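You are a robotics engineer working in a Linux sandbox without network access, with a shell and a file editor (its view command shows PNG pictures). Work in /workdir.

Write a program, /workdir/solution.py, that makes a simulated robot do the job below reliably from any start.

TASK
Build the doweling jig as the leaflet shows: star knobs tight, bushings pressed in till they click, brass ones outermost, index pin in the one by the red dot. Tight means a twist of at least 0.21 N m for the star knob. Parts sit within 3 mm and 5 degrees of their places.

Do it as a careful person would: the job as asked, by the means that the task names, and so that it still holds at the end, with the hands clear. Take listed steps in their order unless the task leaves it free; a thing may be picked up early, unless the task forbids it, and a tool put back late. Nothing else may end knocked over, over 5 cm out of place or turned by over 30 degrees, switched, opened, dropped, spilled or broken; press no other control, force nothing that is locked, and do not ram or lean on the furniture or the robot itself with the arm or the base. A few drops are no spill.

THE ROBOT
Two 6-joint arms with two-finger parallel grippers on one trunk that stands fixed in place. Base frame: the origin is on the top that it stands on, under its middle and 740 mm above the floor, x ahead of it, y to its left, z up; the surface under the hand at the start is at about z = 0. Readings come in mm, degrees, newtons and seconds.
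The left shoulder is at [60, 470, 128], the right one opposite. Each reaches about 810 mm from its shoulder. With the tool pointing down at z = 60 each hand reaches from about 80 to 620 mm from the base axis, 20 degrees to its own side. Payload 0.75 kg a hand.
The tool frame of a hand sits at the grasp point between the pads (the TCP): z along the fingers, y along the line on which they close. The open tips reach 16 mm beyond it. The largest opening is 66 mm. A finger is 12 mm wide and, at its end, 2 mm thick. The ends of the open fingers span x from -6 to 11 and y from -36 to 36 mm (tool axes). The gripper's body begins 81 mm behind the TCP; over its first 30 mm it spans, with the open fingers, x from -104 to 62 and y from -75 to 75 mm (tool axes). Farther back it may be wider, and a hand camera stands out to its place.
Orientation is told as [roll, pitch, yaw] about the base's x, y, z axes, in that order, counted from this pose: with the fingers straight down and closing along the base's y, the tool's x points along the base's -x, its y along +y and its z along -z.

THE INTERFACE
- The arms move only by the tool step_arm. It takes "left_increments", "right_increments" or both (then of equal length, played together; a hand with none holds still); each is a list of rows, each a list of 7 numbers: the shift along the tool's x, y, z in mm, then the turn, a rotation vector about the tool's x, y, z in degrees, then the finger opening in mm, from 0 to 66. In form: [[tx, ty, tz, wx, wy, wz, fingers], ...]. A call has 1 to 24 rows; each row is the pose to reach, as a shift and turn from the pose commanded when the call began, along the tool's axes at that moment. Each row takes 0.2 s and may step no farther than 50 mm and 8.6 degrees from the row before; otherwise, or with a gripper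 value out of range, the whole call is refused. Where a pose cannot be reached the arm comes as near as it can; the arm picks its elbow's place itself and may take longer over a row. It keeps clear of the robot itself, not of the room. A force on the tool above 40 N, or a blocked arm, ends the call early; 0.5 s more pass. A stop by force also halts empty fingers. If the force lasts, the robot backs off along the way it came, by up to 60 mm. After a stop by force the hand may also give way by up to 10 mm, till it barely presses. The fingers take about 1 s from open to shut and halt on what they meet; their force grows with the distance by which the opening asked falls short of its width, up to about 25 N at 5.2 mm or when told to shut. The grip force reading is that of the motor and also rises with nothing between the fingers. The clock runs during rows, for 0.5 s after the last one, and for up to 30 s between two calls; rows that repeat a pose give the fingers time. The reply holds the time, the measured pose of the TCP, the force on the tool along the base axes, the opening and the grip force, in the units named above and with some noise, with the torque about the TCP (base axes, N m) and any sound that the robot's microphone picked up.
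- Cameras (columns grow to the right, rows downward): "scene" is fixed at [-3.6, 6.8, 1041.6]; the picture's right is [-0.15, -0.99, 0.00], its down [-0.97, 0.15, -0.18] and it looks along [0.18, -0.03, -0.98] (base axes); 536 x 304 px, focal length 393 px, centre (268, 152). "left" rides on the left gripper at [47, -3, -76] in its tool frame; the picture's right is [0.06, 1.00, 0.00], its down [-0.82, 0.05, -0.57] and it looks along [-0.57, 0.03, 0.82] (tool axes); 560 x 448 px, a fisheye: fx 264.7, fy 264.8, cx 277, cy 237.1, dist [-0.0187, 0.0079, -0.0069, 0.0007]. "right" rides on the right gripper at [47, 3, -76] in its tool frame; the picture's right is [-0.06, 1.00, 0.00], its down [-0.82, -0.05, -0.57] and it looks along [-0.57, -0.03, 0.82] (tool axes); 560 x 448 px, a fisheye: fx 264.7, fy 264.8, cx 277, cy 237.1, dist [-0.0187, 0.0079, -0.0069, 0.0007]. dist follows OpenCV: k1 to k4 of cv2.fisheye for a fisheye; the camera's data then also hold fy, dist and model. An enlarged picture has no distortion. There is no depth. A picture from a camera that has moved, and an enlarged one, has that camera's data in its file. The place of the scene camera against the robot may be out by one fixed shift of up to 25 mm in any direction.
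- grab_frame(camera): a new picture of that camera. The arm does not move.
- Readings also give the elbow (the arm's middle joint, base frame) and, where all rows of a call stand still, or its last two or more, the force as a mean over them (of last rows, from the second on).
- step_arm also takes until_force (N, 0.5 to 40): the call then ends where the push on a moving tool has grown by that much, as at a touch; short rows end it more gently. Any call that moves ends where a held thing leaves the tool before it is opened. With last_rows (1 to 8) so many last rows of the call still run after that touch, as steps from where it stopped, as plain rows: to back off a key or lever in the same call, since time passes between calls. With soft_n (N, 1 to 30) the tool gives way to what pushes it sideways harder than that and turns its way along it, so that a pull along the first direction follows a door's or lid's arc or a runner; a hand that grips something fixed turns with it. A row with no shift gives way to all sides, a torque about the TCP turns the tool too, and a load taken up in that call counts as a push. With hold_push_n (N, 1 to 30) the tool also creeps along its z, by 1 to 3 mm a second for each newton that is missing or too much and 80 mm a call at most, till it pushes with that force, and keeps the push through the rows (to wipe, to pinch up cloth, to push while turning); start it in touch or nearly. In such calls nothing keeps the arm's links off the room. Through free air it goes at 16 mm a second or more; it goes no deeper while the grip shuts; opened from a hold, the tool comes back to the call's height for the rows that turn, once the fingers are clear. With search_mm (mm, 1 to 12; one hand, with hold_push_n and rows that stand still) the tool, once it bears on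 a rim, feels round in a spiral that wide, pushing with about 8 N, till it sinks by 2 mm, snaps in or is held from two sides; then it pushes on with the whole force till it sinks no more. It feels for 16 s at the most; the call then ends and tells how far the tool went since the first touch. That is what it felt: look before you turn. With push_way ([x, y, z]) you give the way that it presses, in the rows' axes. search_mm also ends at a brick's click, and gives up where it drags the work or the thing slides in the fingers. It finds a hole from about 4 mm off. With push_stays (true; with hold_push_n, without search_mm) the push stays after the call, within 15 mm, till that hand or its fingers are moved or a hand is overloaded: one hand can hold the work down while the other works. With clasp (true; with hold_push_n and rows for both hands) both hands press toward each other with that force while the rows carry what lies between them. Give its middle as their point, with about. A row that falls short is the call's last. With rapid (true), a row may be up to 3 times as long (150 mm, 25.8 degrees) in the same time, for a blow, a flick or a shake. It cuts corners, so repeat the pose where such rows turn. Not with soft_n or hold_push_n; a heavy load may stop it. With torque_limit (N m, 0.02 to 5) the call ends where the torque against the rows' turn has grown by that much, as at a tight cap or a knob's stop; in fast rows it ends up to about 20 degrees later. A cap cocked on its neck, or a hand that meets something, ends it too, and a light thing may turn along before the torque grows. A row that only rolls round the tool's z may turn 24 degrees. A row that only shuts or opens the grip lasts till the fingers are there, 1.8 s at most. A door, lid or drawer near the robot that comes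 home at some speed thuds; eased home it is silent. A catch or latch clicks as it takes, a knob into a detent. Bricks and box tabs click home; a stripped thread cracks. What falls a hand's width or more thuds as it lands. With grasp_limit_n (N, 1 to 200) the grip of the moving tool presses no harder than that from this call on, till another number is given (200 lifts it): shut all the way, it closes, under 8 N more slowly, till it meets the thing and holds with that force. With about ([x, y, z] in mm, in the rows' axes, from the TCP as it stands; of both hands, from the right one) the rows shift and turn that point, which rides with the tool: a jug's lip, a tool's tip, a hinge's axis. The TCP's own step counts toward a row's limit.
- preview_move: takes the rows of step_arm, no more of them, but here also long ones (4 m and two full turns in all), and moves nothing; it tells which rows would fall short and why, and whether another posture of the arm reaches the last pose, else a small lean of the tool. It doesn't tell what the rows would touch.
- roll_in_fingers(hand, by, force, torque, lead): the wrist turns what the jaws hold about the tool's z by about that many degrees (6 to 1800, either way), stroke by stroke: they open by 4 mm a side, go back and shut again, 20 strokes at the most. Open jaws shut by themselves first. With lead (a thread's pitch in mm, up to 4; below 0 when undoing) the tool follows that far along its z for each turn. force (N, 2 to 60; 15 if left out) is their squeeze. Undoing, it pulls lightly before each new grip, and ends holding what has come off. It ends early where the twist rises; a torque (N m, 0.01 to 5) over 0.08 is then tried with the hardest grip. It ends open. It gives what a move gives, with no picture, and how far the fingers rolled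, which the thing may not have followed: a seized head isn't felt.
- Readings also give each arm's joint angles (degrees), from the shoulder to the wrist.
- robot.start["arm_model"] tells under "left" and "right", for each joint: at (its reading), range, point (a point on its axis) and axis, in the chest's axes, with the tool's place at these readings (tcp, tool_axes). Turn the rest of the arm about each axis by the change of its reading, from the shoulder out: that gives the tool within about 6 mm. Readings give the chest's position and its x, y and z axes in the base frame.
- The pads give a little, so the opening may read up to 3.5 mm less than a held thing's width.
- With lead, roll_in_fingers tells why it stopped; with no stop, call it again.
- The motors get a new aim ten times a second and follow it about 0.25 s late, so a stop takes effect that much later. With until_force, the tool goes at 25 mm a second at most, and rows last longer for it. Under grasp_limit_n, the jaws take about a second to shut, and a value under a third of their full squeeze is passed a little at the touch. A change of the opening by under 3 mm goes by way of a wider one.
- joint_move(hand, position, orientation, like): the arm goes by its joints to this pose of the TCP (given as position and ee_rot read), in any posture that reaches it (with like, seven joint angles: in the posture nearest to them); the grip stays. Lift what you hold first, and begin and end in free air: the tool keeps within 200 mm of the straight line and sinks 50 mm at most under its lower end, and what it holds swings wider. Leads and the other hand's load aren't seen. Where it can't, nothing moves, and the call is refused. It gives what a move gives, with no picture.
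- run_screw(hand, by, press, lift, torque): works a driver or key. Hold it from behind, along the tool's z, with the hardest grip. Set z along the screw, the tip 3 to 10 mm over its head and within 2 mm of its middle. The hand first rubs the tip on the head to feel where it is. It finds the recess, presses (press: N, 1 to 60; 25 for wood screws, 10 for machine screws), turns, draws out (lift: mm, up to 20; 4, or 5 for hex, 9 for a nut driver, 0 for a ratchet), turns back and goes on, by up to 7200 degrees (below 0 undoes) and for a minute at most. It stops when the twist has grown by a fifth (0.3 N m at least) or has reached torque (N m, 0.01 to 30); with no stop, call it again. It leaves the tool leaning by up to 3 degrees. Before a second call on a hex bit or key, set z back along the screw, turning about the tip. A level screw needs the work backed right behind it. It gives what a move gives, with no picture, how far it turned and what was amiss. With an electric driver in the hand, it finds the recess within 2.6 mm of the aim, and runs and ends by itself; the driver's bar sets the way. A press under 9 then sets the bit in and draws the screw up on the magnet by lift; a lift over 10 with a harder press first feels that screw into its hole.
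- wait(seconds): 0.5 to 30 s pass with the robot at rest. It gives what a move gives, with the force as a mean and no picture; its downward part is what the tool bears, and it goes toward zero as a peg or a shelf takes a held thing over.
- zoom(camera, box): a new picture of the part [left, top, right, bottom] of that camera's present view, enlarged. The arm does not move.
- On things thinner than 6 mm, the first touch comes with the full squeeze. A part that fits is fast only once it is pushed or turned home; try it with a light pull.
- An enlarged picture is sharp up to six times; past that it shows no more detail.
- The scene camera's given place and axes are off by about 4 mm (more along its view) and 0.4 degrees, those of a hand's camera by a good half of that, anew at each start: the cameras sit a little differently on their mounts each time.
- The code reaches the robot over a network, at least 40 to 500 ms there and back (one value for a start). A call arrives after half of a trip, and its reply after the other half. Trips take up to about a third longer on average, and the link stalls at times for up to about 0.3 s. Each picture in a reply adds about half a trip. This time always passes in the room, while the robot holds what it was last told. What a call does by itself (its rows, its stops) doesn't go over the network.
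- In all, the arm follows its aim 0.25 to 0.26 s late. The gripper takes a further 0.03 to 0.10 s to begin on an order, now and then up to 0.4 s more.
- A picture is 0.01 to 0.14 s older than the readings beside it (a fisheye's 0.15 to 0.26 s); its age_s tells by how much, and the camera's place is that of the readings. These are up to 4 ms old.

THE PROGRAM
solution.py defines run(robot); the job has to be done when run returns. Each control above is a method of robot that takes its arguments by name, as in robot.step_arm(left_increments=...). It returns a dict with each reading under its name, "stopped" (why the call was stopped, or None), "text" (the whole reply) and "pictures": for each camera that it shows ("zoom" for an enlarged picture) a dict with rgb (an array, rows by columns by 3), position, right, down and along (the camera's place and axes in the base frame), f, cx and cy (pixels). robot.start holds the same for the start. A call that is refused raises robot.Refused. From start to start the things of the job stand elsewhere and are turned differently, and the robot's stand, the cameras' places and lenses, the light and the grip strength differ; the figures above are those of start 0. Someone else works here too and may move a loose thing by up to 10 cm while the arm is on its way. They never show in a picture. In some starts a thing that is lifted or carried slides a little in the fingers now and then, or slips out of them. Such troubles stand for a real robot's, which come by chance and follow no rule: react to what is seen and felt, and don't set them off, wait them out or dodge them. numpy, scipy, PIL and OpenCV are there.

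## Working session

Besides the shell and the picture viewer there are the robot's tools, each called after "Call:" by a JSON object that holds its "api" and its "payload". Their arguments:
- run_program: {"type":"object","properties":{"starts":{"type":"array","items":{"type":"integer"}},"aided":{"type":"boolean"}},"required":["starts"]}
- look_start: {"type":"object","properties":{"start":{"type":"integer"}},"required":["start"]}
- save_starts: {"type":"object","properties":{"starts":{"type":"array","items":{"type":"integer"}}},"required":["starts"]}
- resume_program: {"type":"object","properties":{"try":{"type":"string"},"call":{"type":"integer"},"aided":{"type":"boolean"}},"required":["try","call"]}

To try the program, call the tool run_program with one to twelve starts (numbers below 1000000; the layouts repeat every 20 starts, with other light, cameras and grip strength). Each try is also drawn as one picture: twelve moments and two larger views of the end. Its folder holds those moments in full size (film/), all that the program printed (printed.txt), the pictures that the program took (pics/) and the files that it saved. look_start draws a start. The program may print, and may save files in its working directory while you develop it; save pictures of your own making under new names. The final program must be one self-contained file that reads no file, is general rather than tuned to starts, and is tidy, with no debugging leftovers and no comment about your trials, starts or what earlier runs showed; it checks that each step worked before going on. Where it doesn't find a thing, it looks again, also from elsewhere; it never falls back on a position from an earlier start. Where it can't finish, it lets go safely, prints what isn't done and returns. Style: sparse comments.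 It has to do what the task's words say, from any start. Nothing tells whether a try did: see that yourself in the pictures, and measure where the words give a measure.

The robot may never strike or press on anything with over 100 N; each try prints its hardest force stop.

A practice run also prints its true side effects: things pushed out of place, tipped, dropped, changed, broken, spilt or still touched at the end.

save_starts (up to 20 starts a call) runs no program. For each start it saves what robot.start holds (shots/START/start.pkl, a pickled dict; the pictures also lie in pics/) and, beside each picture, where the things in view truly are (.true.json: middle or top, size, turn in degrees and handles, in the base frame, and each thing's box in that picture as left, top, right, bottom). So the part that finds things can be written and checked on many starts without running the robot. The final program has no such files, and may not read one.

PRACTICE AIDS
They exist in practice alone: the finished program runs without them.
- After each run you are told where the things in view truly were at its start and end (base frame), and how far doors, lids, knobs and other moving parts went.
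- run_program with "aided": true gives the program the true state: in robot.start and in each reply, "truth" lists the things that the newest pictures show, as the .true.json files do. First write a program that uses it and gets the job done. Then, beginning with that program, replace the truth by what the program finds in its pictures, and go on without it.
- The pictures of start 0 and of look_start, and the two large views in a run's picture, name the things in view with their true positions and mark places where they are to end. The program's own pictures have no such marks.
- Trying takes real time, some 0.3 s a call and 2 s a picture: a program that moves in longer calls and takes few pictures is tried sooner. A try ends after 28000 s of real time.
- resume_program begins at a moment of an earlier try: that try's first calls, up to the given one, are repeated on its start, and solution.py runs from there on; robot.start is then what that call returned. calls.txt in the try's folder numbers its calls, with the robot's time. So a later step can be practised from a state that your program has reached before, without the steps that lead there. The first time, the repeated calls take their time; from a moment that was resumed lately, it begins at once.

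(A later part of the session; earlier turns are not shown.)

```bash
cd /workdir; cat src/j_job.py
```

```text
# ---------------------------------------------------------------- the job

TRIES = 8
TIGHT, WIDE, STROKE = 0.35, 54.0, 299.0
FULL_TURN = 360 * (KNOB.entry - 0.5) / PITCH
FINGERTIP = np.array([0, 0, TIP_Z])
PLAY = {PLATE: doubt([0.3, 0.3, 0.2], [0.2, 0.1, 0.15]), WASHER: doubt(0.3, 0.5), KNOB: doubt([0.3, 0.3, 1], [0.5, 0.5, 15]),
        BUSHING: doubt([0.15, 0.15, 0.5], 0.5), PIN: doubt([0.2, 0.2, 1.5], 0.7)}


class Job(Finder):
    """The steps of the leaflet."""

    def __init__(self, robot):
        super().__init__(robot)
        self.dot_up = False
        self.plate.seat = pose([0, -STUD_Y, PLATE_H])
        for washer, knob, x in zip(self.washers, self.knobs, (STUD_X, -STUD_X)):
            washer.seat = pose([x, 0, PLATE_H + WASHER.height])
            knob.seat = raised(washer.seat, KNOB.height)
        for bushing, x in zip(self.steel + self.brass, STEEL_X + BRASS_X):
            bushing.seat = self.plate.seat @ pose([x, SEAT_Y, HEAD_H])
        self.pin.seat = raised(min(self.brass, key=lambda bushing: abs(bushing.seat[0, 3] - DOT_X)).seat, PIN_STANDS)

    def margin(self, part, X):
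        """How far each row of points keeps from the other things on the bench."""
        taken = self.clutter | np.any([self.room(grid(BENCH_X, BENCH_Y, z), [part]) < 2 for z in (6, 18, 35)], 0)
        cells = [(X[..., 0] - BENCH_X[0]) / 4, (X[..., 1] - BENCH_Y[0]) / 4]
        return 4 * ndimage.map_coordinates(ndimage.distance_transform_edt(~taken), cells, order=1).min(1)

    def choose_site(self):
        """A pose for the fence where both hands reach the studs and the knobs can be turned."""
        sites = [flat(x, y, FENCE_H, deg) for x, y, deg in product(range(170, 340, 8), range(-104, 105, 8), range(0, 360, 10))]
        sites = np.array([self.fence.T, self.fence.T @ flat(0, 0, 0, 180)] + sites)
        outline = [(x, y, 0) for x in np.linspace(-130, 130, 14) for y in (-40, -11, 18)]
        X = np.array([apply(site, [(STUD_X, 0, 0), (-STUD_X, 0, 0), *outline]) for site in sites])
        low, high = self.margin(self.fence, X), self.room(X[:, :2] + [0, 0, 135]).min(1)
        left, right = (np.linalg.norm((X - arm.shoulder)[..., :2], axis=2) for arm in self.arms)
        costs = (2 * lack(low, 28) + 40 * lack(low, 10) + 0.7 * lack(high, 140) + 10 * lack(high, 105)
                 + lack(540, right[:, :2].max(1)) + 10 * lack(564, right[:, :2].max(1)) + 0.1 * right[:, 2:].mean(1)
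                 + 0.5 * lack(555, left[:, :2].max(1)) + 10 * lack(600, left[:, :2].max(1)))
        costs[:2] -= 15
        return sites[costs.argmin()]

    def free_spots(self, part, arms):
        """Poses on the bench, best first, where these arms can put the part down and take it up again at ease."""
        turns, step = (range(0, 360, 15), 20) if part.kind.big else ([yaw_of(part.T)], 10)
        places = product(range(0, 520, step), range(-440, 441, step), turns)
        spots = np.array([flat(x, y, part.kind.height, deg) for x, y, deg in places])
        p, outline = spots[:, :3, 3], part.shape.cloud()
        reach = np.array([np.linalg.norm((p - arm.shoulder)[:, :2], axis=1) for arm in arms])
        costs = (5 * lack(self.margin(part, np.array([apply(spot, outline) for spot in spots])), 35)
                 + lack(self.room(p + 100 * UP, [part]), 140) + 0.05 * np.linalg.norm(p - part.T[:3, 3], axis=1)
                 + (lack(reach, 290) + lack(480, reach) + 5 * lack(560, reach)).sum(0))
        return spots[np.argsort(costs)[:400]]

    def stopover(self, arm, part, target):
        """Where an arm should put a part for it to be taken on to the target, if need be by the other arm."""
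        alone = self.best_turn(arm, part, part.kind.grip(0), target)[0] < UNFIT
        spots = self.free_spots(part, [arm] if alone else self.arms)
        return next((spot for spot in spots if not part.held or self.best_turn(arm, part, part.local, spot)[0] < UNFIT), spots[0])

    # ---- taking up and putting down

    def fetch(self, part, target):
        """The arm that holds the part in a way that serves for the target. That may take a stop on the bench."""
        if part.held:
            arm = part.parent
            if part.kind.suits(part.local) and self.best_turn(arm, part, part.local, target)[0] < UNFIT:
                return arm
            self.put_down(arm, self.stopover(arm, part, target))
        self.locate(part)
        if self.best_grasp(part, target, part.kind.lean) is None:
            spot = self.stopover(self.nearest_arm(part.T[:3, 3]), part, target)
            self.put_down(self.take(part, spot, max(LEANS)), spot)
        arm = self.take(part, target, part.kind.lean)
        if not part.kind.suits(part.local):
            raise Trouble(f"the {part.name} sits badly in the fingers")
        return arm

    def seize(self, part, target, lean):
        grasp = self.best_grasp(part, target, lean)
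        if grasp is None:
            part.lose()
            raise Trouble(f"no hand can take the {part.name} to its place")
        return self.close_on(part, *grasp)

    def close_on(self, part, arm, grip):
        kind = part.kind
        if not kind.big:
            deg = np.arctan2(-grip[1, 0], grip[1, 1]) / DEG
            deg -= wrap(deg, kind.period) if kind.period else 0
            part.turn(deg)
            grip = grip @ flat(0, 0, 0, deg)

        def goal(mm=0.0):
            return raised(part.T @ inv(grip), mm)
        planned = goal()
        self.travel(arm, goal(kind.depth + 20), kind.opening)
        if part.parent in (self.block, self.fence):
            self.sight(arm, self.jig if part.parent is self.fence else self.block)
        view = self.sight(arm, part)
        if part is self.plate:
            self.face_plate(view)
        if differ(planned, goal(), 15, 15):
            raise Trouble(f"the {part.name} lies otherwise than it seemed")
        over = arm.eased(goal(kind.depth + 6))
        arm.follow(arm.line(arm.T, over) + arm.line(over, arm.short_of(goal(), 5))[1:], 12)
        arm.aim(goal(), FINGERTIP, 0.6)
        for _ in range(2):
            if arm.T[2, 3] > goal(1)[2, 3]:
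                arm.dip(goal(), FINGERTIP, touching=True)
        miss = gap(goal(), arm.T)
        if np.linalg.norm(miss[:2]) > 4 or miss[2] < -4:
            raise Trouble(f"the fingers did not get round the {part.name}")
        arm.fingers(0)
        if not arm.grips(kind):
            arm.fingers(kind.opening)
            part.lose()
            raise Trouble(f"the fingers missed the {part.name}")
        part.hand_to(arm, doubt([0.7, 0.7 + abs(miss[1]), 0.7], [1, 2, 2]))
        arm.held = part
        return arm

    def take(self, part, target, lean):
        arm, part.fast = self.seize(part, target, lean), False
        arm.rise(part.kind.draw + 6, 8, rest=2)
        self.check_grip(arm)
        return arm

    def check_grip(self, arm, around=()):
        """Measures how the held part lies between the fingers."""
        part = arm.held
        part.loosen([0.15, 0.1, 0.15], [0.2, 0.5, 0.2])
        view = self.picture(arm, None if part.kind.big else np.vstack([*(ball(p, 5) for p in part.cloud()), *around]))
        if not arm.grips(part.kind) or not (self.match(view, part, SLID, 0.7) or self.match(view, part, 6 * SLID)):
            self.shed(arm)
            raise Trouble(f"the {part.name} has slipped in the fingers")
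        return view

    def shed(self, arm):
        """Frees the hand of its part, however that lies between the fingers."""
        part = arm.held
        if arm.grips(part.kind):
            spot = self.free_spots(part, [arm])[0]
            ways = [arm.eased(spot @ flat(0, 0, 0, deg) @ inv(part.kind.grip(0))) for deg in (0, 180)]
            low = ways[self.costs(arm, ways, OPEN, [part]).argmin()]
            self.travel(arm, raised(low, 45))
            arm.go(low, 5, touching=True)
        self.let_go(arm)
        part.lose()

    def let_go(self, arm):
        part = arm.held
        part.hand_to(None, doubt([1, 1, 2], 1))
        arm.held = None
        arm.fingers(part.kind.opening)

    def put_down(self, arm, target):
        part = arm.held
        deg = self.best_turn(arm, part, part.local, target)[1]

        def goal(mm):
            return raised(target @ flat(0, 0, 0, deg) @ inv(part.local), mm)
        self.travel(arm, goal(45))
        grip = part.local
        self.check_grip(arm)
        if differ(grip, part.local, 8, 5):
            raise Trouble(f"the {part.name} has slid in the fingers")
        low = part.kind.clearance(part.local)
        for mm, pace in ((low + 6, 8), (low - 2, 3)):
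            arm.go(goal(mm), pace, touching=True)
            if arm.T[2, 3] > goal(mm + 6)[2, 3]:
                self.clutter |= self.footprint(part.kind, target)
                raise Trouble(f"something lies under the {part.name}")
        self.let_go(arm)
        part.rests()
        arm.rise(part.kind.depth + 25, rest=2)
        self.sight(arm, part)

    # ---- fitting

    def sight_studs(self, arm, over):
        """The held plate would hide the fence from above, so the studs are looked at from two places beside it."""
        shifts = product(range(-120, 121, 30), (-110, -80, 80, 110), (0, -40, -80))
        poses = [arm.eased(over @ pose(shift)) for shift in shifts]
        X = np.vstack([hand_cloud(OPEN), apply(arm.held.local, PLATE.shape.cloud())])
        ends = apply(self.fence.T, np.vstack([ball([x, 0, 0], 22) for x in (STUD_X, -STUD_X)]))
        costs = 8 * lack(self.room(np.array([apply(T, X) for T in poses]), [arm.held]).min(1), 12)
        costs += [150 * (1 - arm.shown(T, ends)) + 0.3 * np.linalg.norm((T - over)[:3, 3]) + 3 * tilt_of(inv(over) @ T)
                  + 5 * lack(arm.slack(T), 0) for T in poses]
        for _ in range(2):
            best = poses[costs.argmin()]
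            print("   stud view", (inv(over) @ best)[:3, 3], "shown %.2f cost %.0f" % (arm.shown(best, ends), costs.min()))
            self.travel(arm, best)
            self.sight(arm, self.fence)
            costs += [lack(apart(T, best), 40) for T in poses]

    def place(self, part):
        self.locate(self.jig)
        return self.fence.T @ part.seat

    def home(self, arm, mm=0.0):
        """The tool's pose that holds its part so high above the seat."""
        return raised(self.fence.T @ arm.held.seat @ inv(arm.held.local), mm)

    def height(self, arm):
        foot = apply(arm.held.local, [0, 0, -arm.held.kind.height])
        return (apply(arm.T, foot) - apply(self.home(arm), foot))[2]

    def seated(self, part, aside, above):
        """Whether a part that no hand holds sticks in its seat, give or take so many millimetres."""
        self.locate(part)
        off = inv(self.place(part)) @ part.T
        if part.held or np.linalg.norm(off[:2, 3]) > aside or off[2, 3] > above or tilt_of(off) > 2 * aside:
            return False
        part.hand_to(self.fence, EXACT)
        return True

    def turn_seat(self, part):
        if not part.kind.big:
            part.seat = flat(*part.seat[:3, 3], yaw_of(inv(self.fence.T) @ part.T))

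    def take_seated(self, part):
        """Takes hold of a part that must not be pulled, as it could lift the jig."""
        arm, part.fast = self.seize(part, self.place(part), part.kind.lean), True
        self.turn_seat(part)
        return arm

    def enter(self, arm, deg=None):
        """Lines the held part up with its seat, turned by `deg`, and starts it in."""
        part, kind = arm.held, arm.held.kind
        if deg is None:
            deg = self.best_turn(arm, part, part.local, self.place(part))[1]
        part.seat = part.seat @ flat(0, 0, 0, deg)

        def goal(mm=0.0):
            return self.home(arm, kind.entry + mm)

        def check(around=()):
            grip, view = part.local, self.check_grip(arm, around)
            if differ(grip, part.local, 8, 5) or not kind.suits(part.local):
                raise Trouble(f"the {part.name} has slid in the fingers")
            return view
        if kind.big:
            self.sight_studs(arm, goal(24))
            self.travel(arm, arm.eased(goal(40)))
            check()
        else:
            self.travel(arm, arm.eased(goal(24)))
            self.sight(arm, self.jig)
        arm.go(arm.short_of(goal(), 7), 12, rest=2)
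        self.match(check([ball(apply(self.place(part), [0, 0, -kind.height / 2]), 24)]), self.jig)
        foot = apply(part.local, [0, 0, -kind.height])
        if differ(arm.T, arm.short_of(goal(), 7), 4, 1.5 if kind.big else 3.5) or self.height(arm) < kind.entry + 2:
            arm.go(arm.short_of(goal(), 7), 6)
        arm.aim(goal(), foot, 0.45 if kind.big else 0.35, 0.2 if kind.big else 3)
        report(arm, goal(), foot, "aimed")
        arm.dip(goal(-3.5), foot, touching=True)
        report(arm, goal(), foot, "dipped")
        if kind is KNOB:
            check()
            if np.linalg.norm((apply(arm.T, foot) - apply(goal(), foot))[:2]) > 1.5:
                raise Trouble("the star knob missed its stud")
            return
        for mm in (1.0, 1.9):
            if self.height(arm) > kind.entry - 2.2:
                arm.wiggle(goal(), foot, mm, 6 if kind.big else 3)
                report(arm, goal(), foot, "wiggled")
        if self.height(arm) > kind.entry - 2:
            self.fence.loosen([1, 1, 0], [0, 0, 0.5])
            raise Trouble(f"the {part.name} did not go in")

    def lower(self, arm):
        """Lowers a part that has started in, with a wiggle where it sticks. A small one slides the last bit by itself."""
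        part, kind = arm.held, arm.held.kind
        foot, low = apply(part.local, [0, 0, -kind.height]), kind.clearance(part.local)
        low = low if kind.big else max(low + 0.5, kind.entry - 8)
        for mm in (0, 1.2, 2.2):
            if mm:
                self.check_grip(arm)
                if tilt_of(inv(self.place(part)) @ part.T) > 8:
                    break
                arm.wiggle(self.home(arm, low), foot, mm, 3)
            if kind.big:
                arm.go(self.home(arm, low - 1.2), 3.5, touching=True)
            else:
                arm.dip(self.home(arm, low), foot, touching=True)
            report(arm, self.home(arm, low), foot, "down")
            if self.height(arm) < low + (2.5 if kind.big else 3.5):
                return
        self.fence.loosen([2, 2, 0], [0, 0, 1])
        raise Trouble(f"the {part.name} sticks")

    def leave(self, arm, mm=0.0):
        """Lets a part go in its seat, which it may still be `mm` short of."""
        part = arm.held
        self.turn_seat(part)
        self.let_go(arm)
        part.put(self.fence, raised(part.seat, mm / 2), PLAY[part.kind] + doubt([0, 0, mm / 2], 0))
        self.fence.loosen([1, 1, 0], [0, 0, 0.5])
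        arm.rise(part.kind.depth + 18, 8, rest=2)

    def inspect(self, part):
        """Looks, if need be from a second place, whether a part that was let go sits in its seat."""
        arm = min(self.arms, key=lambda arm: np.linalg.norm((arm.T - part.T)[:3, 3]))
        for again in (np.linalg.norm((arm.T - part.T)[:3, 3]) > 60, True):
            if again:
                arm = self.nearest_arm(part.T[:3, 3])
                self.overlook(arm, part.cloud(), part.T[2, 3] + 75)
            if not part.kind.big:
                self.sight(arm, self.jig)
            upset, least = (NUDGED, 0.75) if part.kind.big else (None, 0.6)
            if self.match(self.close_up(arm, part), part, upset, least) and self.seated(part, 4, 2.5):
                return
        part.lose()
        raise Trouble(f"the {part.name} does not sit in its place")

    def lay_fence(self):
        for part in (self.fence, self.pin, *self.knobs):
            self.locate(part)
        site = self.choose_site()
        if self.fence.parent or apart(site, self.fence.T) > 1 or abs(wrap(yaw_of(inv(site) @ self.fence.T), 180)) > 1:
            self.put_down(self.fetch(self.fence, site), site)
        if abs(yaw_of(inv(site) @ self.fence.T)) > 90:
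            self.fence.turn(180)

    def fit_loose(self, part):
        """Fits a part that only has to be lowered into place."""
        if not self.seated(part, 4, 2.5):
            arm = self.fetch(part, self.place(part))
            self.enter(arm)
            self.lower(arm)
            self.leave(arm)
        self.inspect(part)

    def shows_dot(self, plate):
        """Whether the plate lies with its red dot up. Glare may hide that from one place."""
        dot = pose([DOT_X, SEAT_Y, 0])
        for mm in (100, 160, 70):
            p = (plate.T @ dot)[:3, 3]
            arm = self.nearest_arm(p)
            self.overlook(arm, np.vstack([ball(p, 20), apply(plate.T, ball([DOT_X / 3, 0, 0], 30))]), p[2] + mm)
            view = self.sight(arm, plate)
            self.face_plate(view)
            inner, outer = (np.median(self.tint(view, plate.T @ dot, [r])[1]) for r in (2.5, 8))
            print("   dot %.2f %.2f" % (inner, outer))
            if inner > outer + 0.1:
                return True
        return False

    def turn_over(self, plate):
        """Stands the plate on end, letting it swivel between the fingers, and lays it down the other way."""
        arc = [(np.sin(deg * DEG), np.cos(deg * DEG)) for deg in range(0, 91, 10)]
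        shifts = ([(245 * (1 - c), 0, 245 * s) for s, c in arc] + [(x, 0, 248) for x in (160, 80, 0)]
                  + [(245 * s, 0, 238 * c) for s, c in arc])
        way = [facing(np.add(shift, [-118, 0, TIP_Z + 1.3 - PLATE_H]), 0) for shift in shifts]
        for arm, spot in ((arm, spot) for arm in self.arms for spot in self.free_spots(plate, [arm])):
            if self.costs(arm, spot @ way, OPEN, [plate]).max() < 25:
                break
        else:
            raise Trouble("there is no room to turn the plate over")
        print("   turn at", arm.side, spot[:3, 3], yaw_of(spot))
        self.put_down(self.fetch(plate, spot), spot)
        self.close_on(plate, arm, inv(way[0]))
        arm.squeeze = LIGHT
        with suppress(Trouble):
            arm.follow(plate.T @ way, 14, touching=True)
        arm.squeeze = FIRM
        self.let_go(arm)
        plate.put(None, spot, EXACT)
        plate.lose()
        arm.rise(60)

    def fit_plate(self, plate):
        """A plate that has fallen against the fence can be gripped only once the fence is out of the way."""
        self.locate(plate)
        if plate.parent is None and not self.seated(plate, 4, 2.5) and not self.best_grasp(plate, self.place(plate), PLATE.lean):
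            self.lay_fence()
        if not plate.held:
            self.dot_up = self.shows_dot(plate)
        if not self.dot_up:
            self.turn_over(plate)
            raise Trouble("the plate lay upside down")
        self.fit_loose(plate)
        plate.company.append(self.fence)

    def fit_washer(self, washer):
        self.fit_loose(washer)
        self.plate.company.append(washer)

    def sweep(self, arm):
        """The widest range of the wrist's roll in which the hand turns its knob freely."""
        p, rolls = self.place(arm.held)[:3, 3], np.arange(-160, 161, 10)
        X = np.array([apply(facing(p, arm.bearing(p) + roll), hand_cloud(WIDE)) for roll in rolls])
        runs, count = ndimage.label(self.room(X, [arm.held, *self.washers]).min(1) > 4)
        free = max((rolls[runs == k] for k in range(1, count + 1)), key=len, default=[0])
        if np.ptp(free) < 70:
            raise Trouble("there is no room to turn the knob")
        return free[0], free[-1]

    def unsettle(self, knob):
        """Allows for the jig having swung about a knob's stud."""
        stud = adjoint(knob.seat)
        self.belief.loosen(self.fence, stud @ doubt([1.5, 1.5, 0], [0, 0, 2]) @ stud.T)

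    def lifts_jig(self, arm):
        """A light pull. This end of the jig rises with a knob that has taken the thread."""
        knob, low, x = arm.held, arm.T, arm.held.seat[0, 3]
        for mm in (8, 11, 14):
            if arm.T[2, 3] < low[2, 3] + 6:
                arm.dip(raised(low, mm), FINGERTIP, touching=True)
        hinge, stud = self.fence.T @ pose([-1.2 * x, 0, -FENCE_H]), adjoint(inv(self.plate.local) @ pose(knob.seat[:3, 3]))
        lift = hinge @ pose(R=turn([0, (1 + low[2, 3] - arm.T[2, 3]) / (2.2 * x), 0])) @ inv(hinge)
        sway, lead = stud @ doubt([1, 1, 1.2], [2, 0.4, 1]) @ stud.T, 0
        for view in (self.picture(arm), self.picture(arm, ball(knob.T[:3, 3], 55))):
            rose, stayed = self.fit_whole(view, self.plate, sway, lift), self.fit_whole(view, self.plate, EXACT)
            lead += rose.merit - stayed.merit if rose and stayed else 0
            print("   pull %.1f rose %.2f stayed %.2f" % (arm.T[2, 3] - low[2, 3], rose.merit, stayed.merit))
        return lead > -0.04

    def screw(self, arm, deg, rate=22, **options):
        """Turns the held knob along its thread and tells what stopped it, if anything."""
        roll = arm.roll(arm.T)
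        stopped = arm.spin(deg, rate, lead=deg / 360 * PITCH, **options)["stopped"]
        arm.held.turned += roll - arm.roll(arm.T)
        return stopped or ""

    def start_knob(self, arm, low, high):
        """Sets the held knob on its stud and gives it a first turn. Let go before it is fast, it would topple."""
        knob, p = arm.held, self.place(arm.held)[:3, 3]
        self.enter(arm, yaw_of(inv(self.place(knob)) @ facing(p, arm.bearing(p) + high - 4) @ knob.local))
        knob.turned, arm.squeeze = 0.0, LIGHT
        self.screw(arm, min(arm.roll(arm.T) - low, STROKE))
        self.unsettle(knob)
        down = raised(arm.T, -0.5)
        if not self.lifts_jig(arm):
            arm.spin(-knob.turned - 4, 22)
            raise Trouble("the star knob did not take the thread")
        arm.dip(down, FINGERTIP, touching=True)

    def fit_knob(self, knob):
        started = self.seated(knob, 12, KNOB.entry + 7)
        arm = self.take_seated(knob) if started else self.fetch(knob, self.place(knob))
        low, high = self.sweep(arm)
        if not started:
            self.start_knob(arm, low, high)
        knob.fast = True
        self.unsettle(knob)
        tight = self.tighten(arm, low, high)
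        if not 0.8 <= knob.turned / FULL_TURN <= 1.6:
            self.unscrew(arm, low, high)
            raise Trouble("the star knob did not take the thread")
        self.leave(arm)
        if not tight:
            raise Trouble("the star knob is not yet tight")
        with suppress(Trouble):
            self.sight(arm, self.jig)

    def regrip(self, arm, deg):
        """Takes the knob anew, whole lobes farther round and at the height that its thread has led it to."""
        top = raised(self.fence.T @ arm.held.seat, lack(arm.held.turned / 360 * PITCH, KNOB.entry - 1))
        rise = (top @ inv(KNOB.grip(0)) - arm.T)[2, 3]
        arm.anchor = arm.anchor + arm.to_go(raised(arm.T, 0.6 * rise), FINGERTIP) * SHOULDER
        arm.hover(then=WIDE, rest=2)
        arm.spin(np.fix(deg / 60) * 60, then=0)
        print("   regrip", arm.T[:3, 3], "rise %.1f" % rise, arm.opening, "idle", round(arm.twist, 2), arm.force)
        if not arm.grips(KNOB):
            raise Trouble("the fingers have lost the star knob")

    def tighten(self, arm, low, high):
        """Turns the held knob down in strokes. Lest the jig rock or turn along, the grip is light at first,
        and near the end the hand slows and bears down."""
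        knob, steps, bearing, arm.anchor = arm.held, 0, 0, arm.q
        while not (steps > 1 and arm.twist > TIGHT):
            roll, free = arm.roll(arm.T), FULL_TURN - 90 - knob.turned
            if knob.turned > 1.6 * FULL_TURN or steps > 16:
                return False
            push = 14 + steps // 4 * 3 if steps or free < 12 else 0
            arm.squeeze = FIRM if push else LIGHT
            if roll - low < 12:
                self.regrip(arm, roll - high - 5)
                bearing, steps = 0, min(steps, 1)
                continue
            if push != bearing:
                arm.hover(push=push)
                bearing = push
            if steps:
                stopped = self.screw(arm, 3, 1.5)
                steps = steps + 1 if steps < 4 or arm.twist > 0.12 else 0
                print("   step %.2f" % arm.twist, arm.force, arm.T[:3, 3])
            else:
                most, rate, limit = (110, 5, 0.07) if push else (min(free, STROKE), 22, 0.1)
                stopped = self.screw(arm, min(roll - low, most), rate, torque_limit=limit)
                print("   stroke", round(knob.turned), arm.T[:3, 3], "twist %.2f" % arm.twist, arm.force)
            if "torque" in stopped:
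                steps, bearing = 1, 0
            elif stopped:
                raise Trouble("the fingers have slipped on the star knob")
        print("   tight after", round(knob.turned))
        return True

    def unscrew(self, arm, low, high):
        knob = arm.held
        knob.turned = min(knob.turned, FULL_TURN + 90)
        while knob.turned > -200:
            if high - arm.roll(arm.T) < 12:
                self.regrip(arm, arm.roll(arm.T) - low + 5)
            if self.screw(arm, -min(high - arm.roll(arm.T), STROKE), 15):
                raise Trouble("the star knob does not come off")
        knob.turned, knob.fast = 0.0, False

    def fit_bushing(self, bushing):
        pressed, clicks = bushing.fast, self.clicks
        if self.seated(bushing, 8, 7):
            arm = self.take_seated(bushing)
        else:
            arm, pressed = self.fetch(bushing, self.place(bushing)), False
            self.enter(arm)
        bushing.fast = True
        for push in (0, 6, 12, 20, 26):
            if self.clicks > clicks or not arm.grips(BUSHING):
                break
            with suppress(Trouble):
                arm.go(self.home(arm, 0 if push else 3), 2 if push else 3, push=push, touching=True)
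            report(arm, self.home(arm), FINGERTIP, "push %d" % push)
        print("   click", self.clicks - clicks)
        if self.clicks == clicks and not (pressed and self.height(arm) < 1):
            raise Trouble(f"the {bushing.name} did not click")
        with suppress(Trouble):
            self.leave(arm)

    # ---- the whole

    def recover(self):
        """Notes what has left the fingers and takes the hands up."""
        self.call("wait", seconds=0.5)
        for arm in self.arms:
            arm.squeeze = FIRM
            if arm.held and arm.held.fast:
                self.leave(arm, 6)
            if arm.held and not arm.grips(arm.held.kind):
                self.shed(arm)
            if arm.T[2, 3] < 130:
                arm.rise(30, 8)

    def persist(self, step, *arguments):
        for attempt in range(TRIES):
            try:
                if attempt:
                    self.recover()
                return step(*arguments)
            except SETBACKS as trouble:
                if attempt == TRIES - 1:
                    raise
                print(f"Trying again: {trouble}.")

    def withdraw(self):
        for arm in sorted(self.arms, key=lambda arm: arm.parked):
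            for _ in range(3):
                with suppress(*SETBACKS):
                    if arm.held:
                        self.recover()
                    if arm.held:
                        self.shed(arm)
                    self.park(arm)

    def steps(self):
        fitting = [(self.fit_plate, [self.plate]), (self.fit_washer, self.washers), (self.fit_knob, self.knobs),
                   (self.fit_bushing, self.steel + self.brass), (self.fit_loose, [self.pin])]
        return ([("looking round", self.survey), ("fence", self.lay_fence)]
                + [(part.name, fit, part) for fit, parts in fitting for part in parts])


def run(robot):
    job = Job(robot)
    steps = job.steps()
    try:
        while steps:
            job.persist(*steps[0][1:])
            steps.pop(0)
        print("The jig is built.")
    except SETBACKS as trouble:
        print(f"Stopped: {trouble}. Not done: {', '.join(step[0] for step in steps)}.")
    job.withdraw()
```

```bash
cd /workdir; cat src/h_move.py src/i_find.py
```

```text
# ---------------------------------------------------------------- moving about

CRUISE, FAR_EDGE = 84.0, 600.0
OPEN_SPOTS = list(product((210.0, 290.0), (0.0, -130.0, 130.0, -250.0, 250.0)))
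LEANS = (0, 10, -10, 20, -20, 30, -30, 45, -45)
UNFIT = 90.0


class Mover(Cell):
    """Chooses poses and ways that keep the hands clear of things."""

    def room(self, X, skip=()):
        """How far each point keeps from the things and the walls."""
        room = np.minimum(X[..., 1] - self.wall, FAR_EDGE - X[..., 0])
        for shape, T in self.solids(skip):
            room = np.minimum(room, shape.distance(apply(inv(T), X)))
        return room

    def costs(self, arm, poses, opening, skip=()):
        """How awkward these poses of the hand are; from UNFIT on they won't do."""
        hand = hand_cloud(opening)
        X = np.array([apply(T, hand) for T in poses])
        room = np.minimum(self.room(X, skip), 4 * X[..., 2] + 4).min(1)
        slack = np.array([arm.slack(T) for T in poses])
        roll = np.array([max(abs(arm.roll(T)), abs(arm.posture(T)[3])) for T in poses])
        lean = np.array([180 - tilt_of(T) for T in poses])
        forearm = apply(inv(self.pole), [np.linspace(arm.posture(T)[0], apply(T, [0, 0, -HAND]), 9) for T in poses])
        missed = [sum(25 if differ(T, other, 70, 40) else 75 for other in arm.missed if apart(T, other) < 40) for T in poses]
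        return (2.5 * lack(room, 9) + 0.3 * lack(slack, 20) + 0.02 * roll + 0.5 * lean + missed
                + 100 * ((room < 1) | (slack < 0) | (roll > 164) | (lean > 62) | (POLE.distance(forearm).min(1) < 50)))

    def travel(self, arm, goal, opening=None):
        self.park(self.left if arm is self.right else self.right)
        self.cross(arm, goal, opening)

    def park(self, arm):
        if not arm.parked:
            self.cross(arm, facing([310, np.sign(arm.shoulder[1]) * 410, 215], 0))
        arm.parked = True

    def cross(self, arm, goal, opening=None):
        """Up, across and down to the goal."""
        X, start, arm.parked = hand_cloud(max(arm.asked, opening or 0)), arm.T, False
        if arm.held:
            X = np.vstack([X, apply(arm.held.local, arm.held.shape.cloud())])
        a, b = (arm.eased(raised(T, lack(apply(T, X)[:, 2].min(), CRUISE))) for T in (start, goal))
        routes = [[start, goal]] * bool(apart(start, goal) < 70) + [[start, a, b, goal]]
        for spot in sorted(OPEN_SPOTS, key=lambda p: apart(flat(*p, 0), a) + apart(flat(*p, 0), b)):
            p = [*spot, max(a[2, 3], b[2, 3])]
            routes.append([start, a, *(facing(p, arm.bearing(p) + arm.roll(T)) for T in (a, b)), b, goal])
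        best = None
        for route in routes:
            path = [start] + [arm.eased(T) for A, B in pairwise(route) for T in arm.line(A, B)[1:]]
            room = self.room(np.array([apply(T, X) for T in path]), [arm.held]).min(1)
            squeeze = lack(room.min(), min(room[0] - 2, room[-1] - 2, 12))
            if best is None or squeeze < best[0] - 1:
                best = squeeze, path, room
            if not squeeze:
                break
        _, path, room = best
        print("   cross room", room[0], room.min(), room[-1]) if room.min() < min(room[0], 0) else 0
        if room.min() > min(room[0], 0) - 8:
            arm.follow(path, opening=opening, rest=2)
        if np.linalg.norm(gap(arm.T, path[-1])[:3]) > 12:
            arm.missed.append(goal)
            raise Trouble(f"the {arm.side} arm fell short of {goal[:3, 3].round()}")

    def overlook(self, arm, X, z):
        """Takes the hand to about this height, where its camera sees the points well, if there is room for it."""
        middle, poses, extra = X.mean(0), [], []
        inward = unit([250 - middle[0], 0.5 * arm.shoulder[1] - middle[1], 0])
        for shift, roll in product((0, 50, 110), range(-135, 136, 45)):
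            p = np.array([*middle[:2], z]) + shift * inward
            heading = arm.bearing(p) + roll
            poses.append(arm.eased(facing(p + 20 * yawed(heading)[:, 0], heading)))
            extra.append(0.15 * shift + 60 * (1 - arm.shown(poses[-1], X)) + 0.02 * abs(roll - arm.roll(arm.T)))
        costs = self.costs(arm, poses, OPEN, [arm.held])
        print("   overlook cost %.0f" % costs.min()) if costs.min() > 40 else 0
        if costs.min() < UNFIT:
            self.travel(arm, poses[np.where(costs < UNFIT, costs + extra, np.inf).argmin()], None if arm.held else OPEN)
        return costs.min() < UNFIT

    def nearest_arm(self, p):
        holding = [arm for arm in self.arms if arm.held and np.linalg.norm((p - arm.shoulder)[:2]) < 640]
        return min(holding or self.arms, key=lambda arm: np.linalg.norm(p - arm.shoulder))

    def best_turn(self, arm, part, grip, target):
        """The cost and the turn about its own axis with which a part, gripped so, is best set at the target."""
        turns = range(0, 360, part.kind.period if part.kind.big else 15)
        poses = [target @ flat(0, 0, part.kind.clearance(grip) + 0.5, deg) @ inv(grip) for deg in turns]
        costs = self.costs(arm, poses, part.kind.opening, [part])
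        return costs.min(), turns[costs.argmin()]

    def best_grasp(self, part, target, most):
        """The arm and the grip, leaning by `most` at the most, that serve best to take a part to the target, or None."""
        kind, T, options = part.kind, part.T, []
        level, tips = np.arctan2(T[2, 1], T[2, 0]) / DEG * (tilt_of(T) > 40), hand_cloud(kind.opening)[:12]
        for arm, lean in product(self.arms, (lean for lean in LEANS if abs(lean) <= most)):
            if np.linalg.norm((T[:3, 3] - arm.shoulder)[:2]) > 720 or any(cost < abs(lean) for cost, *_ in options):
                continue
            turns = level + np.arange(0, 360, min(kind.period, 180) or 15)
            poses = [T @ flat(0, 0, 0, deg) @ inv(kind.grip(lean)) for deg in turns]
            X = np.array([apply(P, tips) for P in poses])
            lifts = np.minimum(lack(np.minimum(self.room(X, [part]), X[..., 2]).min(1), 1.3), 4)
            poses = [raised(P, mm) for P, mm in zip(poses, lifts)]
            costs = self.costs(arm, poses, kind.opening, [part]) + [40 * abs(P[2, 1]) * (not kind.big) for P in poses]
            for k in np.argsort(costs)[:1 + kind.big]:
                grip = inv(poses[k]) @ T
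                onward = self.best_turn(arm, part, grip, target)[0] if costs[k] < UNFIT else UNFIT
                if onward < UNFIT:
                    options.append((costs[k] + onward, arm, grip))
        return min(options, key=lambda option: option[0])[1:] if options else None


# ---------------------------------------------------------------- looking round

VANTAGES = [(300, 400, 105), (170, 130, 70), (330, 300, 20), (250, 130, -30), (60, 160, -80), (200, 200, -115)]
# The plate on its rests, on the bench, leaning on a thing or on top of one: height, rolls, spread.
PLATE_LIES = [(21, [0], doubt([50, 50, 4], [6, 2.5, 4])), (PLATE_H, [0], doubt([50, 50, 0.3], [0.3, 0.3, 4])),
              (27, [-30, 30], doubt([50, 50, 5], [8, 4, 4])), (45, [0], doubt([50, 50, 9], [10, 7, 4]))]
BENCH_X, BENCH_Y = np.arange(-100, 640, 4.0), np.arange(-620, 620, 4.0)


def bench_cell(p):
    return round((p[0] - BENCH_X[0]) / 4), round((p[1] - BENCH_Y[0]) / 4)


class Finder(Mover):
    """Finds the parts, and learns from them how the hands truly stand."""

    def __init__(self, robot):
        super().__init__(robot)
        self.block, self.fence, self.plate, self.stand, self.pin = map(self.add, (BLOCK, FENCE, PLATE, STAND, PIN))
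        self.washers, self.knobs = [self.add(WASHER) for _ in range(2)], [self.add(KNOB) for _ in range(2)]
        self.steel = [self.add(BUSHING, "steel bushing") for _ in STEEL_X]
        self.brass = [self.add(BUSHING, "brass bushing") for _ in BRASS_X]
        self.clutter = np.zeros((len(BENCH_X), len(BENCH_Y)), bool)

    @property
    def jig(self):
        """The part that shows where the jig is."""
        return self.plate if self.plate.known and self.plate.parent is self.fence else self.fence

    def vantage(self, arm, x, y, roll):
        side = np.sign(arm.shoulder[1])
        p = [x, side * y, 290]
        self.travel(arm, arm.eased(facing(p, arm.bearing(p) + side * roll)), None if arm.held else OPEN)
        return self.picture(arm)

    def survey(self):
        slabs, scans = (self.block, self.fence, self.plate), []
        for arm in (self.right, self.left):
            for vantage in VANTAGES:
                view = self.vantage(arm, *vantage)
                if vantage is VANTAGES[0]:
                    self.find_fingers(view)
                for part in slabs:
                    if part.known:
                        self.match(view, part, least=0.85, noise=ROUGH)
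                scans.append(Scan(self, view))
                for part in slabs:
                    if not part.known:
                        self.spot_slab(scans[-1], part, 0.9, ROUGH)
        for scan, part in product(scans[::-1], slabs):
            if part.known:
                self.match(scan.view, part, least=0.85, noise=FAIR)
        self.map_bench(scans)
        for part in slabs:
            self.locate(part)
        self.clutter |= self.footprint(PLATE, self.plate.T)
        self.find_washers(scans)
        self.find_bushings()
        self.find_loose(scans, [part for part in (*self.knobs, self.pin) if not part.known], [])

    def map_bench(self, scans):
        """Notes the leaflets, the wall and the wooden rests."""
        for scan in scans:
            scan.refresh()
        self.leaflets = [T for score, T in hunt_leaflets(scans) if score > 0.8]
        for scan in scans:
            scan.refresh()
        ys = np.arange(-520, -900, -6.0)
        total = pooled(scans[:len(VANTAGES)], grid(np.arange(200, 520, 8.0), ys, 0), "wood", 600).sum(0)
        tone = total[:, 0] / (total[:, 1] + 1e-3)
        self.wall = min(self.wall, ys[np.argmax(tone > tone[0] / 2)] + 20)
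        wood, seen = np.moveaxis(pooled(scans, grid(BENCH_X, BENCH_Y, 8), "wood", 330), 2, 0)
        self.clutter = ndimage.binary_opening((seen > 0.9) & (wood > np.median(wood[seen > 0.9]) + 0.5), np.ones((2, 2)))

    @staticmethod
    def footprint(kind, T):
        return kind.shape.distance(apply(inv(T), grid(BENCH_X, BENCH_Y, T[2, 3] - 3))) < 2

    def spot_slab(self, scan, part, least, noise=EXACT):
        """Looks for the block, the stand, the fence or the plate in one wide picture."""
        face = self.jig if part is self.fence else part
        kind, on_part = face.kind, np.eye(4) if face is part else face.local
        lies = [(kind.height if face is part else FENCE_H + PLATE_H, [0], doubt([50, 50, 0.2], [0.1, 0.1, 4]))]
        if part is self.plate:
            lies = PLATE_LIES[:1 if part.last is None else None]
        lx, ly, _ = 2 * kind.shape.boxes[0][1]
        found = []
        for top, rolls, spread in lies:
            for score, T in hunt_slabs([scan], "brown" if kind is PLATE else "wood", lx, ly, top):
                if part.last is not None and abs(yaw_of(inv(part.last) @ T)) > 90:
                    T = T @ flat(0, 0, 0, 180)
                for deg, roll in product(range(0, kind.period, 180), rolls * bool(score > 1.0)):
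                    guess = raised(T, top) @ pose(R=yawed(deg) @ turn([roll * DEG, 0, 0]))
                    found.append((self.probe(scan.view, kind, guess, spread, 8), guess, spread))
        fit, guess, spread = max((entry for entry in found if entry[0]), key=lambda entry: entry[0].merit, default=[None] * 3)
        if fit and fit.bears_out(least - 0.1 * (face is not part)):
            part.put(None, guess @ inv(on_part), spread)
            self.take_in(scan.view, face, fit, noise)
            scan.refresh()
        elif fit and fit.bears_out(0.65):
            part.last = scan.camera @ fit.T

    def face_plate(self, view):
        """Only its holes tell which way round the plate lies."""
        straight, turned = (self.probe(view, PLATE, self.plate.frame() @ flat(0, 0, 0, deg), doubt(2, 1), skip=[self.plate])
                            for deg in (0, 180))
        if straight and turned and turned.quality > straight.quality + 0.08:
            self.plate.turn(180)

    def adopt(self, view, part, parent, guesses, spread, least):
        """Takes the part to be at the best of these poses on its parent, if the picture bears that out.
        A small part that shows poorly, or was lost and may lie in many ways, has to pass a second, closer look."""
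        best = 0
        for T in guesses:
            axes = adjoint(pose(R=T[:3, :3].T))
            own = axes @ spread @ axes.T
            fit = self.probe(view, part.kind, parent.frame() @ T if parent else Frame(T), own)
            if fit and fit.bears_out(least) and fit.count > 25 and fit.breadth > 4 and fit.merit > best:
                if self.may_be(view, part, view.arm.camera(view.q).T @ fit.T):
                    best, found = fit.merit, (T, own, fit)
        if best:
            part.put(parent, *found[:2])
            self.take_in(view, part, found[2])
        if best and not part.kind.big and (part.last is not None or (parent is None and found[2].quality < 0.66)):
            self.overlook(view.arm, part.cloud(), part.T[2, 3] + 55)
            part.known = bool(self.match(self.close_up(view.arm, part), part, least=part.kind.plain - 0.08))
        return part.known

    def may_be(self, view, part, T):
        """A part's outline counts only where no other small part is known, and the pin's only where it is red."""
        others = [other for other in self.parts if other.placed and other is not part and not other.kind.big]
        if not part.kind.big and any(np.linalg.norm((other.T - T)[:3, 3]) < 9 for other in others):
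            return False
        return part.kind is not PIN or np.median(self.tint(view, T @ pose(PIN.mark), [2])[1]) > 0.1

    def tint(self, view, T, radii):
        """Yellowness and redness on rings round a part's top."""
        X = [r * yawed(deg)[0] for r in radii for deg in range(0, 360, 15)]
        uv = view.project(apply(inv(view.arm.camera(view.q).T) @ T, X))
        return view.sample(np.dstack(view.colours()[1:]), uv[None])[0].T

    def find_washers(self, scans):
        for _, T in hunt_slabs(scans, "wood", 90, 40, STAND.height):
            guess = raised(T, STAND.height)
            arm, X = self.nearest_arm(T[:3, 3]), apply(guess, 1.3 * STAND.shape.cloud())
            self.overlook(arm, X, 150)
            view = self.picture(arm, X)
            if self.adopt(view, self.stand, None, [guess], doubt([8, 8, 0.3], [0.1, 0.1, 5]), 0.6):
                for washer, x in zip(self.washers, PEGS_X):
                    self.adopt(view, washer, self.stand, [pose([x, 0, PEG_H])], doubt([1, 1, 0.5], 1), 0.5)
                return
        raise Trouble("the washer stand is nowhere to be seen")

    def find_bushings(self):
        """Sorts the bushings in the block by colour. Glare bleaches brass, so it may take several views."""
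        arm, bushings = self.nearest_arm(self.block.T[:3, 3]), self.steel + self.brass
        seats, play = [pose([x, y, HEAD_H]) for x, y in POCKETS], doubt([0.5, 0.5, 0.3], 1)
        quality, top, whole = np.zeros((3, len(seats)))
        for shift in (0, -60, 60):
            self.overlook(arm, self.block.cloud() + shift * self.block.T[:3, 0], 190)
            self.sight(arm, self.block)
            view = self.picture(arm, self.block.cloud())
            self.match(view, self.block)
            for k, seat in enumerate(seats):
                head = pose([*seat[:2, 3], PIN_STANDS - 0.7])
                if np.median(self.tint(view, self.block.T @ head, [3])[1]) > 0.15:
                    if not self.pin.known:
                        self.adopt(view, self.pin, self.block, [head], doubt([0.7, 0.7, 1], 1.5), 0.4)
                    continue
                fit = self.probe(view, BUSHING, self.block.frame() @ seat, play, skip=bushings)
                if fit and fit.count > 25 and fit.quality > 0.4:
                    quality[k] = max(quality[k], fit.quality)
                    top[k] = max(top[k], np.median(self.tint(view, self.block.T @ seat, [6.3])[0]))
                    whole[k] = max(whole[k], np.percentile(self.tint(view, self.block.T @ seat, [3, 4.5, 6, 7.5])[0], 80))
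            filled = sorted(np.argsort(-quality)[:len(bushings)], key=lambda k: top[k] + whole[k])
            print("   pockets", quality.round(2).tolist(), top.round(2).tolist(), whole.round(2).tolist())
            if quality[filled].min() > 0.55 and np.diff((top + whole)[filled])[len(self.steel) - 1] > 0.2:
                break
        for part, k in zip(bushings, filled):
            if quality[k]:
                part.put(self.block, seats[k], play)

    def find_loose(self, scans, parts, tried):
        """Looks closely at the likeliest specks in these scans, but for those already tried, till the parts are found."""
        def merit(speck):
            near = any(part.last is not None and apart(part.last, pose(speck[1])) < 125 for part in parts)
            alike = [score for score, p, hue, _ in specks if hue == speck[2] and np.linalg.norm(p - speck[1]) < 20]
            return sum(alike) + 0.3 * speck[0] + len(alike) * (0.2 * near - 0.2 * wooden[bench_cell(speck[1])])
        for scan in scans:
            scan.refresh()
        enough, wooden = len(tried) + 4 + len(parts), ndimage.binary_dilation(self.clutter, iterations=5)
        specks = [speck for scan in scans for speck in scan.specks() if -50 < speck[1][0] < 560 and abs(speck[1][1]) < 560]
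        for _, p, hue, eye in sorted(specks, key=merit, reverse=True):
            wanted = [part for part in parts if not part.known and (part.kind is PIN) == (hue == "red")]
            if not wanted or len(tried) >= enough:
                continue
            part, kind, arm, guesses = wanted[0], wanted[0].kind, self.nearest_arm(p), []
            for T in kind.standing() + kind.lying() * (part.last is not None):
                mark = apply(T, kind.mark)
                guesses.append(pose(eye + (p - eye) * (mark - eye)[2] / (p - eye)[2] - mark) @ T)
            p = apply(guesses[-1], kind.mark)
            if self.room(p) < 3 or any(np.linalg.norm((p - other)[:2]) < 18 for other in tried):
                continue
            if hue != "yellow" or (part in self.brass and not wooden[bench_cell(p)]):
                tried.append(p)
                if self.overlook(arm, ball(p, 30), 150):
                    view = self.picture(arm, np.vstack([ball(apply(T, kind.mark), 42) for T in guesses]))
                    least = 0.55 if part.last is None else kind.plain
                    self.adopt(view, part, None, guesses, doubt([9, 9, 0.5], [2.5, 2.5, 8]), least)

    def find_near(self, part):
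        """Looks for a part that stuck, perhaps askew, near where it was last."""
        kind, arm, X = part.kind, self.nearest_arm(part.last[:3, 3]), apply(part.last, part.shape.cloud())
        self.overlook(arm, X, part.last[2, 3] + 110)
        view = self.picture(arm, np.vstack([ball(p, 20) for p in X]))
        guesses = [raised(part.last, -mm) for mm in (0, 15, 30) if part.last[2, 3] - mm > kind.height - 3]
        if not kind.big:
            foot = pose([0, 0, -kind.height])
            leans = [pose(R=turn(20 * DEG * yawed(deg)[0])) for deg in range(0, 360, 60)]
            guesses += [raised(part.last, 5) @ foot @ lean @ inv(foot) for lean in leans]
        spread = doubt([3, 3, 6], [5, 4, 2] if kind.big else [8, 8, 8])
        self.adopt(view, part, None, guesses, spread, max(kind.plain, 0.6 + 0.18 * kind.big))

    def find_atop(self, part, p):
        """Looks for a small part on the jig, the block and the stand, the one nearest to p first."""
        kind = part.kind
        poses = sum(map(kind.standing, kind.stows), kind.standing())
        bases = [base for base in (self.jig, self.block, self.stand) if base.placed]
        for base in sorted(bases, key=lambda base: apart(base.T, pose(p))):
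            arm, (lx, ly, _) = self.nearest_arm(base.T[:3, 3]), base.shape.boxes[0][1]
            for x in np.linspace(-lx, lx, 2 * round(lx / 35) + 1)[1::2]:
                X = ball(apply(base.T, [x, 0, 10]), 60)
                self.overlook(arm, X, base.T[2, 3] + 130)
                self.sight(arm, base)
                spots = product((x - 17, x + 17), np.linspace(-ly, ly, 2 * round(ly / 17) + 1)[1::2], [0])
                guesses = [pose(spot) @ T for spot in spots for T in poses]
                if self.adopt(self.picture(arm, X), part, base, guesses, doubt([10, 10, 0.5], [1, 1, 8]), max(kind.plain, 0.7)):
                    return part.hand_to(None, EXACT)

    def find(self, part):
        """Looks for a lost part where it was last, then from all round."""
        p = np.array([250.0, 0, 0]) if part.last is None else part.last[:3, 3]
        arms, tried = sorted(self.arms, key=lambda arm: arm is not self.nearest_arm(p)), []
        if part.last is not None and part.kind.entry and p[2] < 100:
            self.find_near(part)
        for arm, vantage in [(arms[0], None), *product(arms, VANTAGES)]:
            if part.known:
                return
            if vantage:
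                view = self.vantage(arm, *vantage)
            else:
                self.overlook(arm, ball(p * [1, 1, 0], 120), 250)
                view = self.picture(arm)
            if part.kind.big:
                on_top = part is self.plate or (part is self.fence and self.jig is self.plate)
                self.spot_slab(Scan(self, view, self.parts * on_top), part, 0.82 if vantage else 0.72)
            else:
                self.find_loose([Scan(self, view)], [part], tried)
                if not (vantage or part.known):
                    self.find_atop(part, p)
        if not part.known:
            raise Trouble(f"the {part.name} is nowhere to be seen")

    def locate(self, part):
        if not part.placed:
            self.find(part.root if part.known else part)

    def close_up(self, arm, part):
        return self.picture(arm, None if part.kind.big else np.vstack([ball(p, 9) for p in part.cloud()]))

    def sight(self, arm, part):
        """Makes sure that a part is where it is thought to be, and measures it."""
        view = self.close_up(arm, part)
        if not self.match(view, part, NUDGED):
            (part.root if part.kind.big else part).lose()
            raise Trouble(f"the {part.name} is not where it was")
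        return view
```

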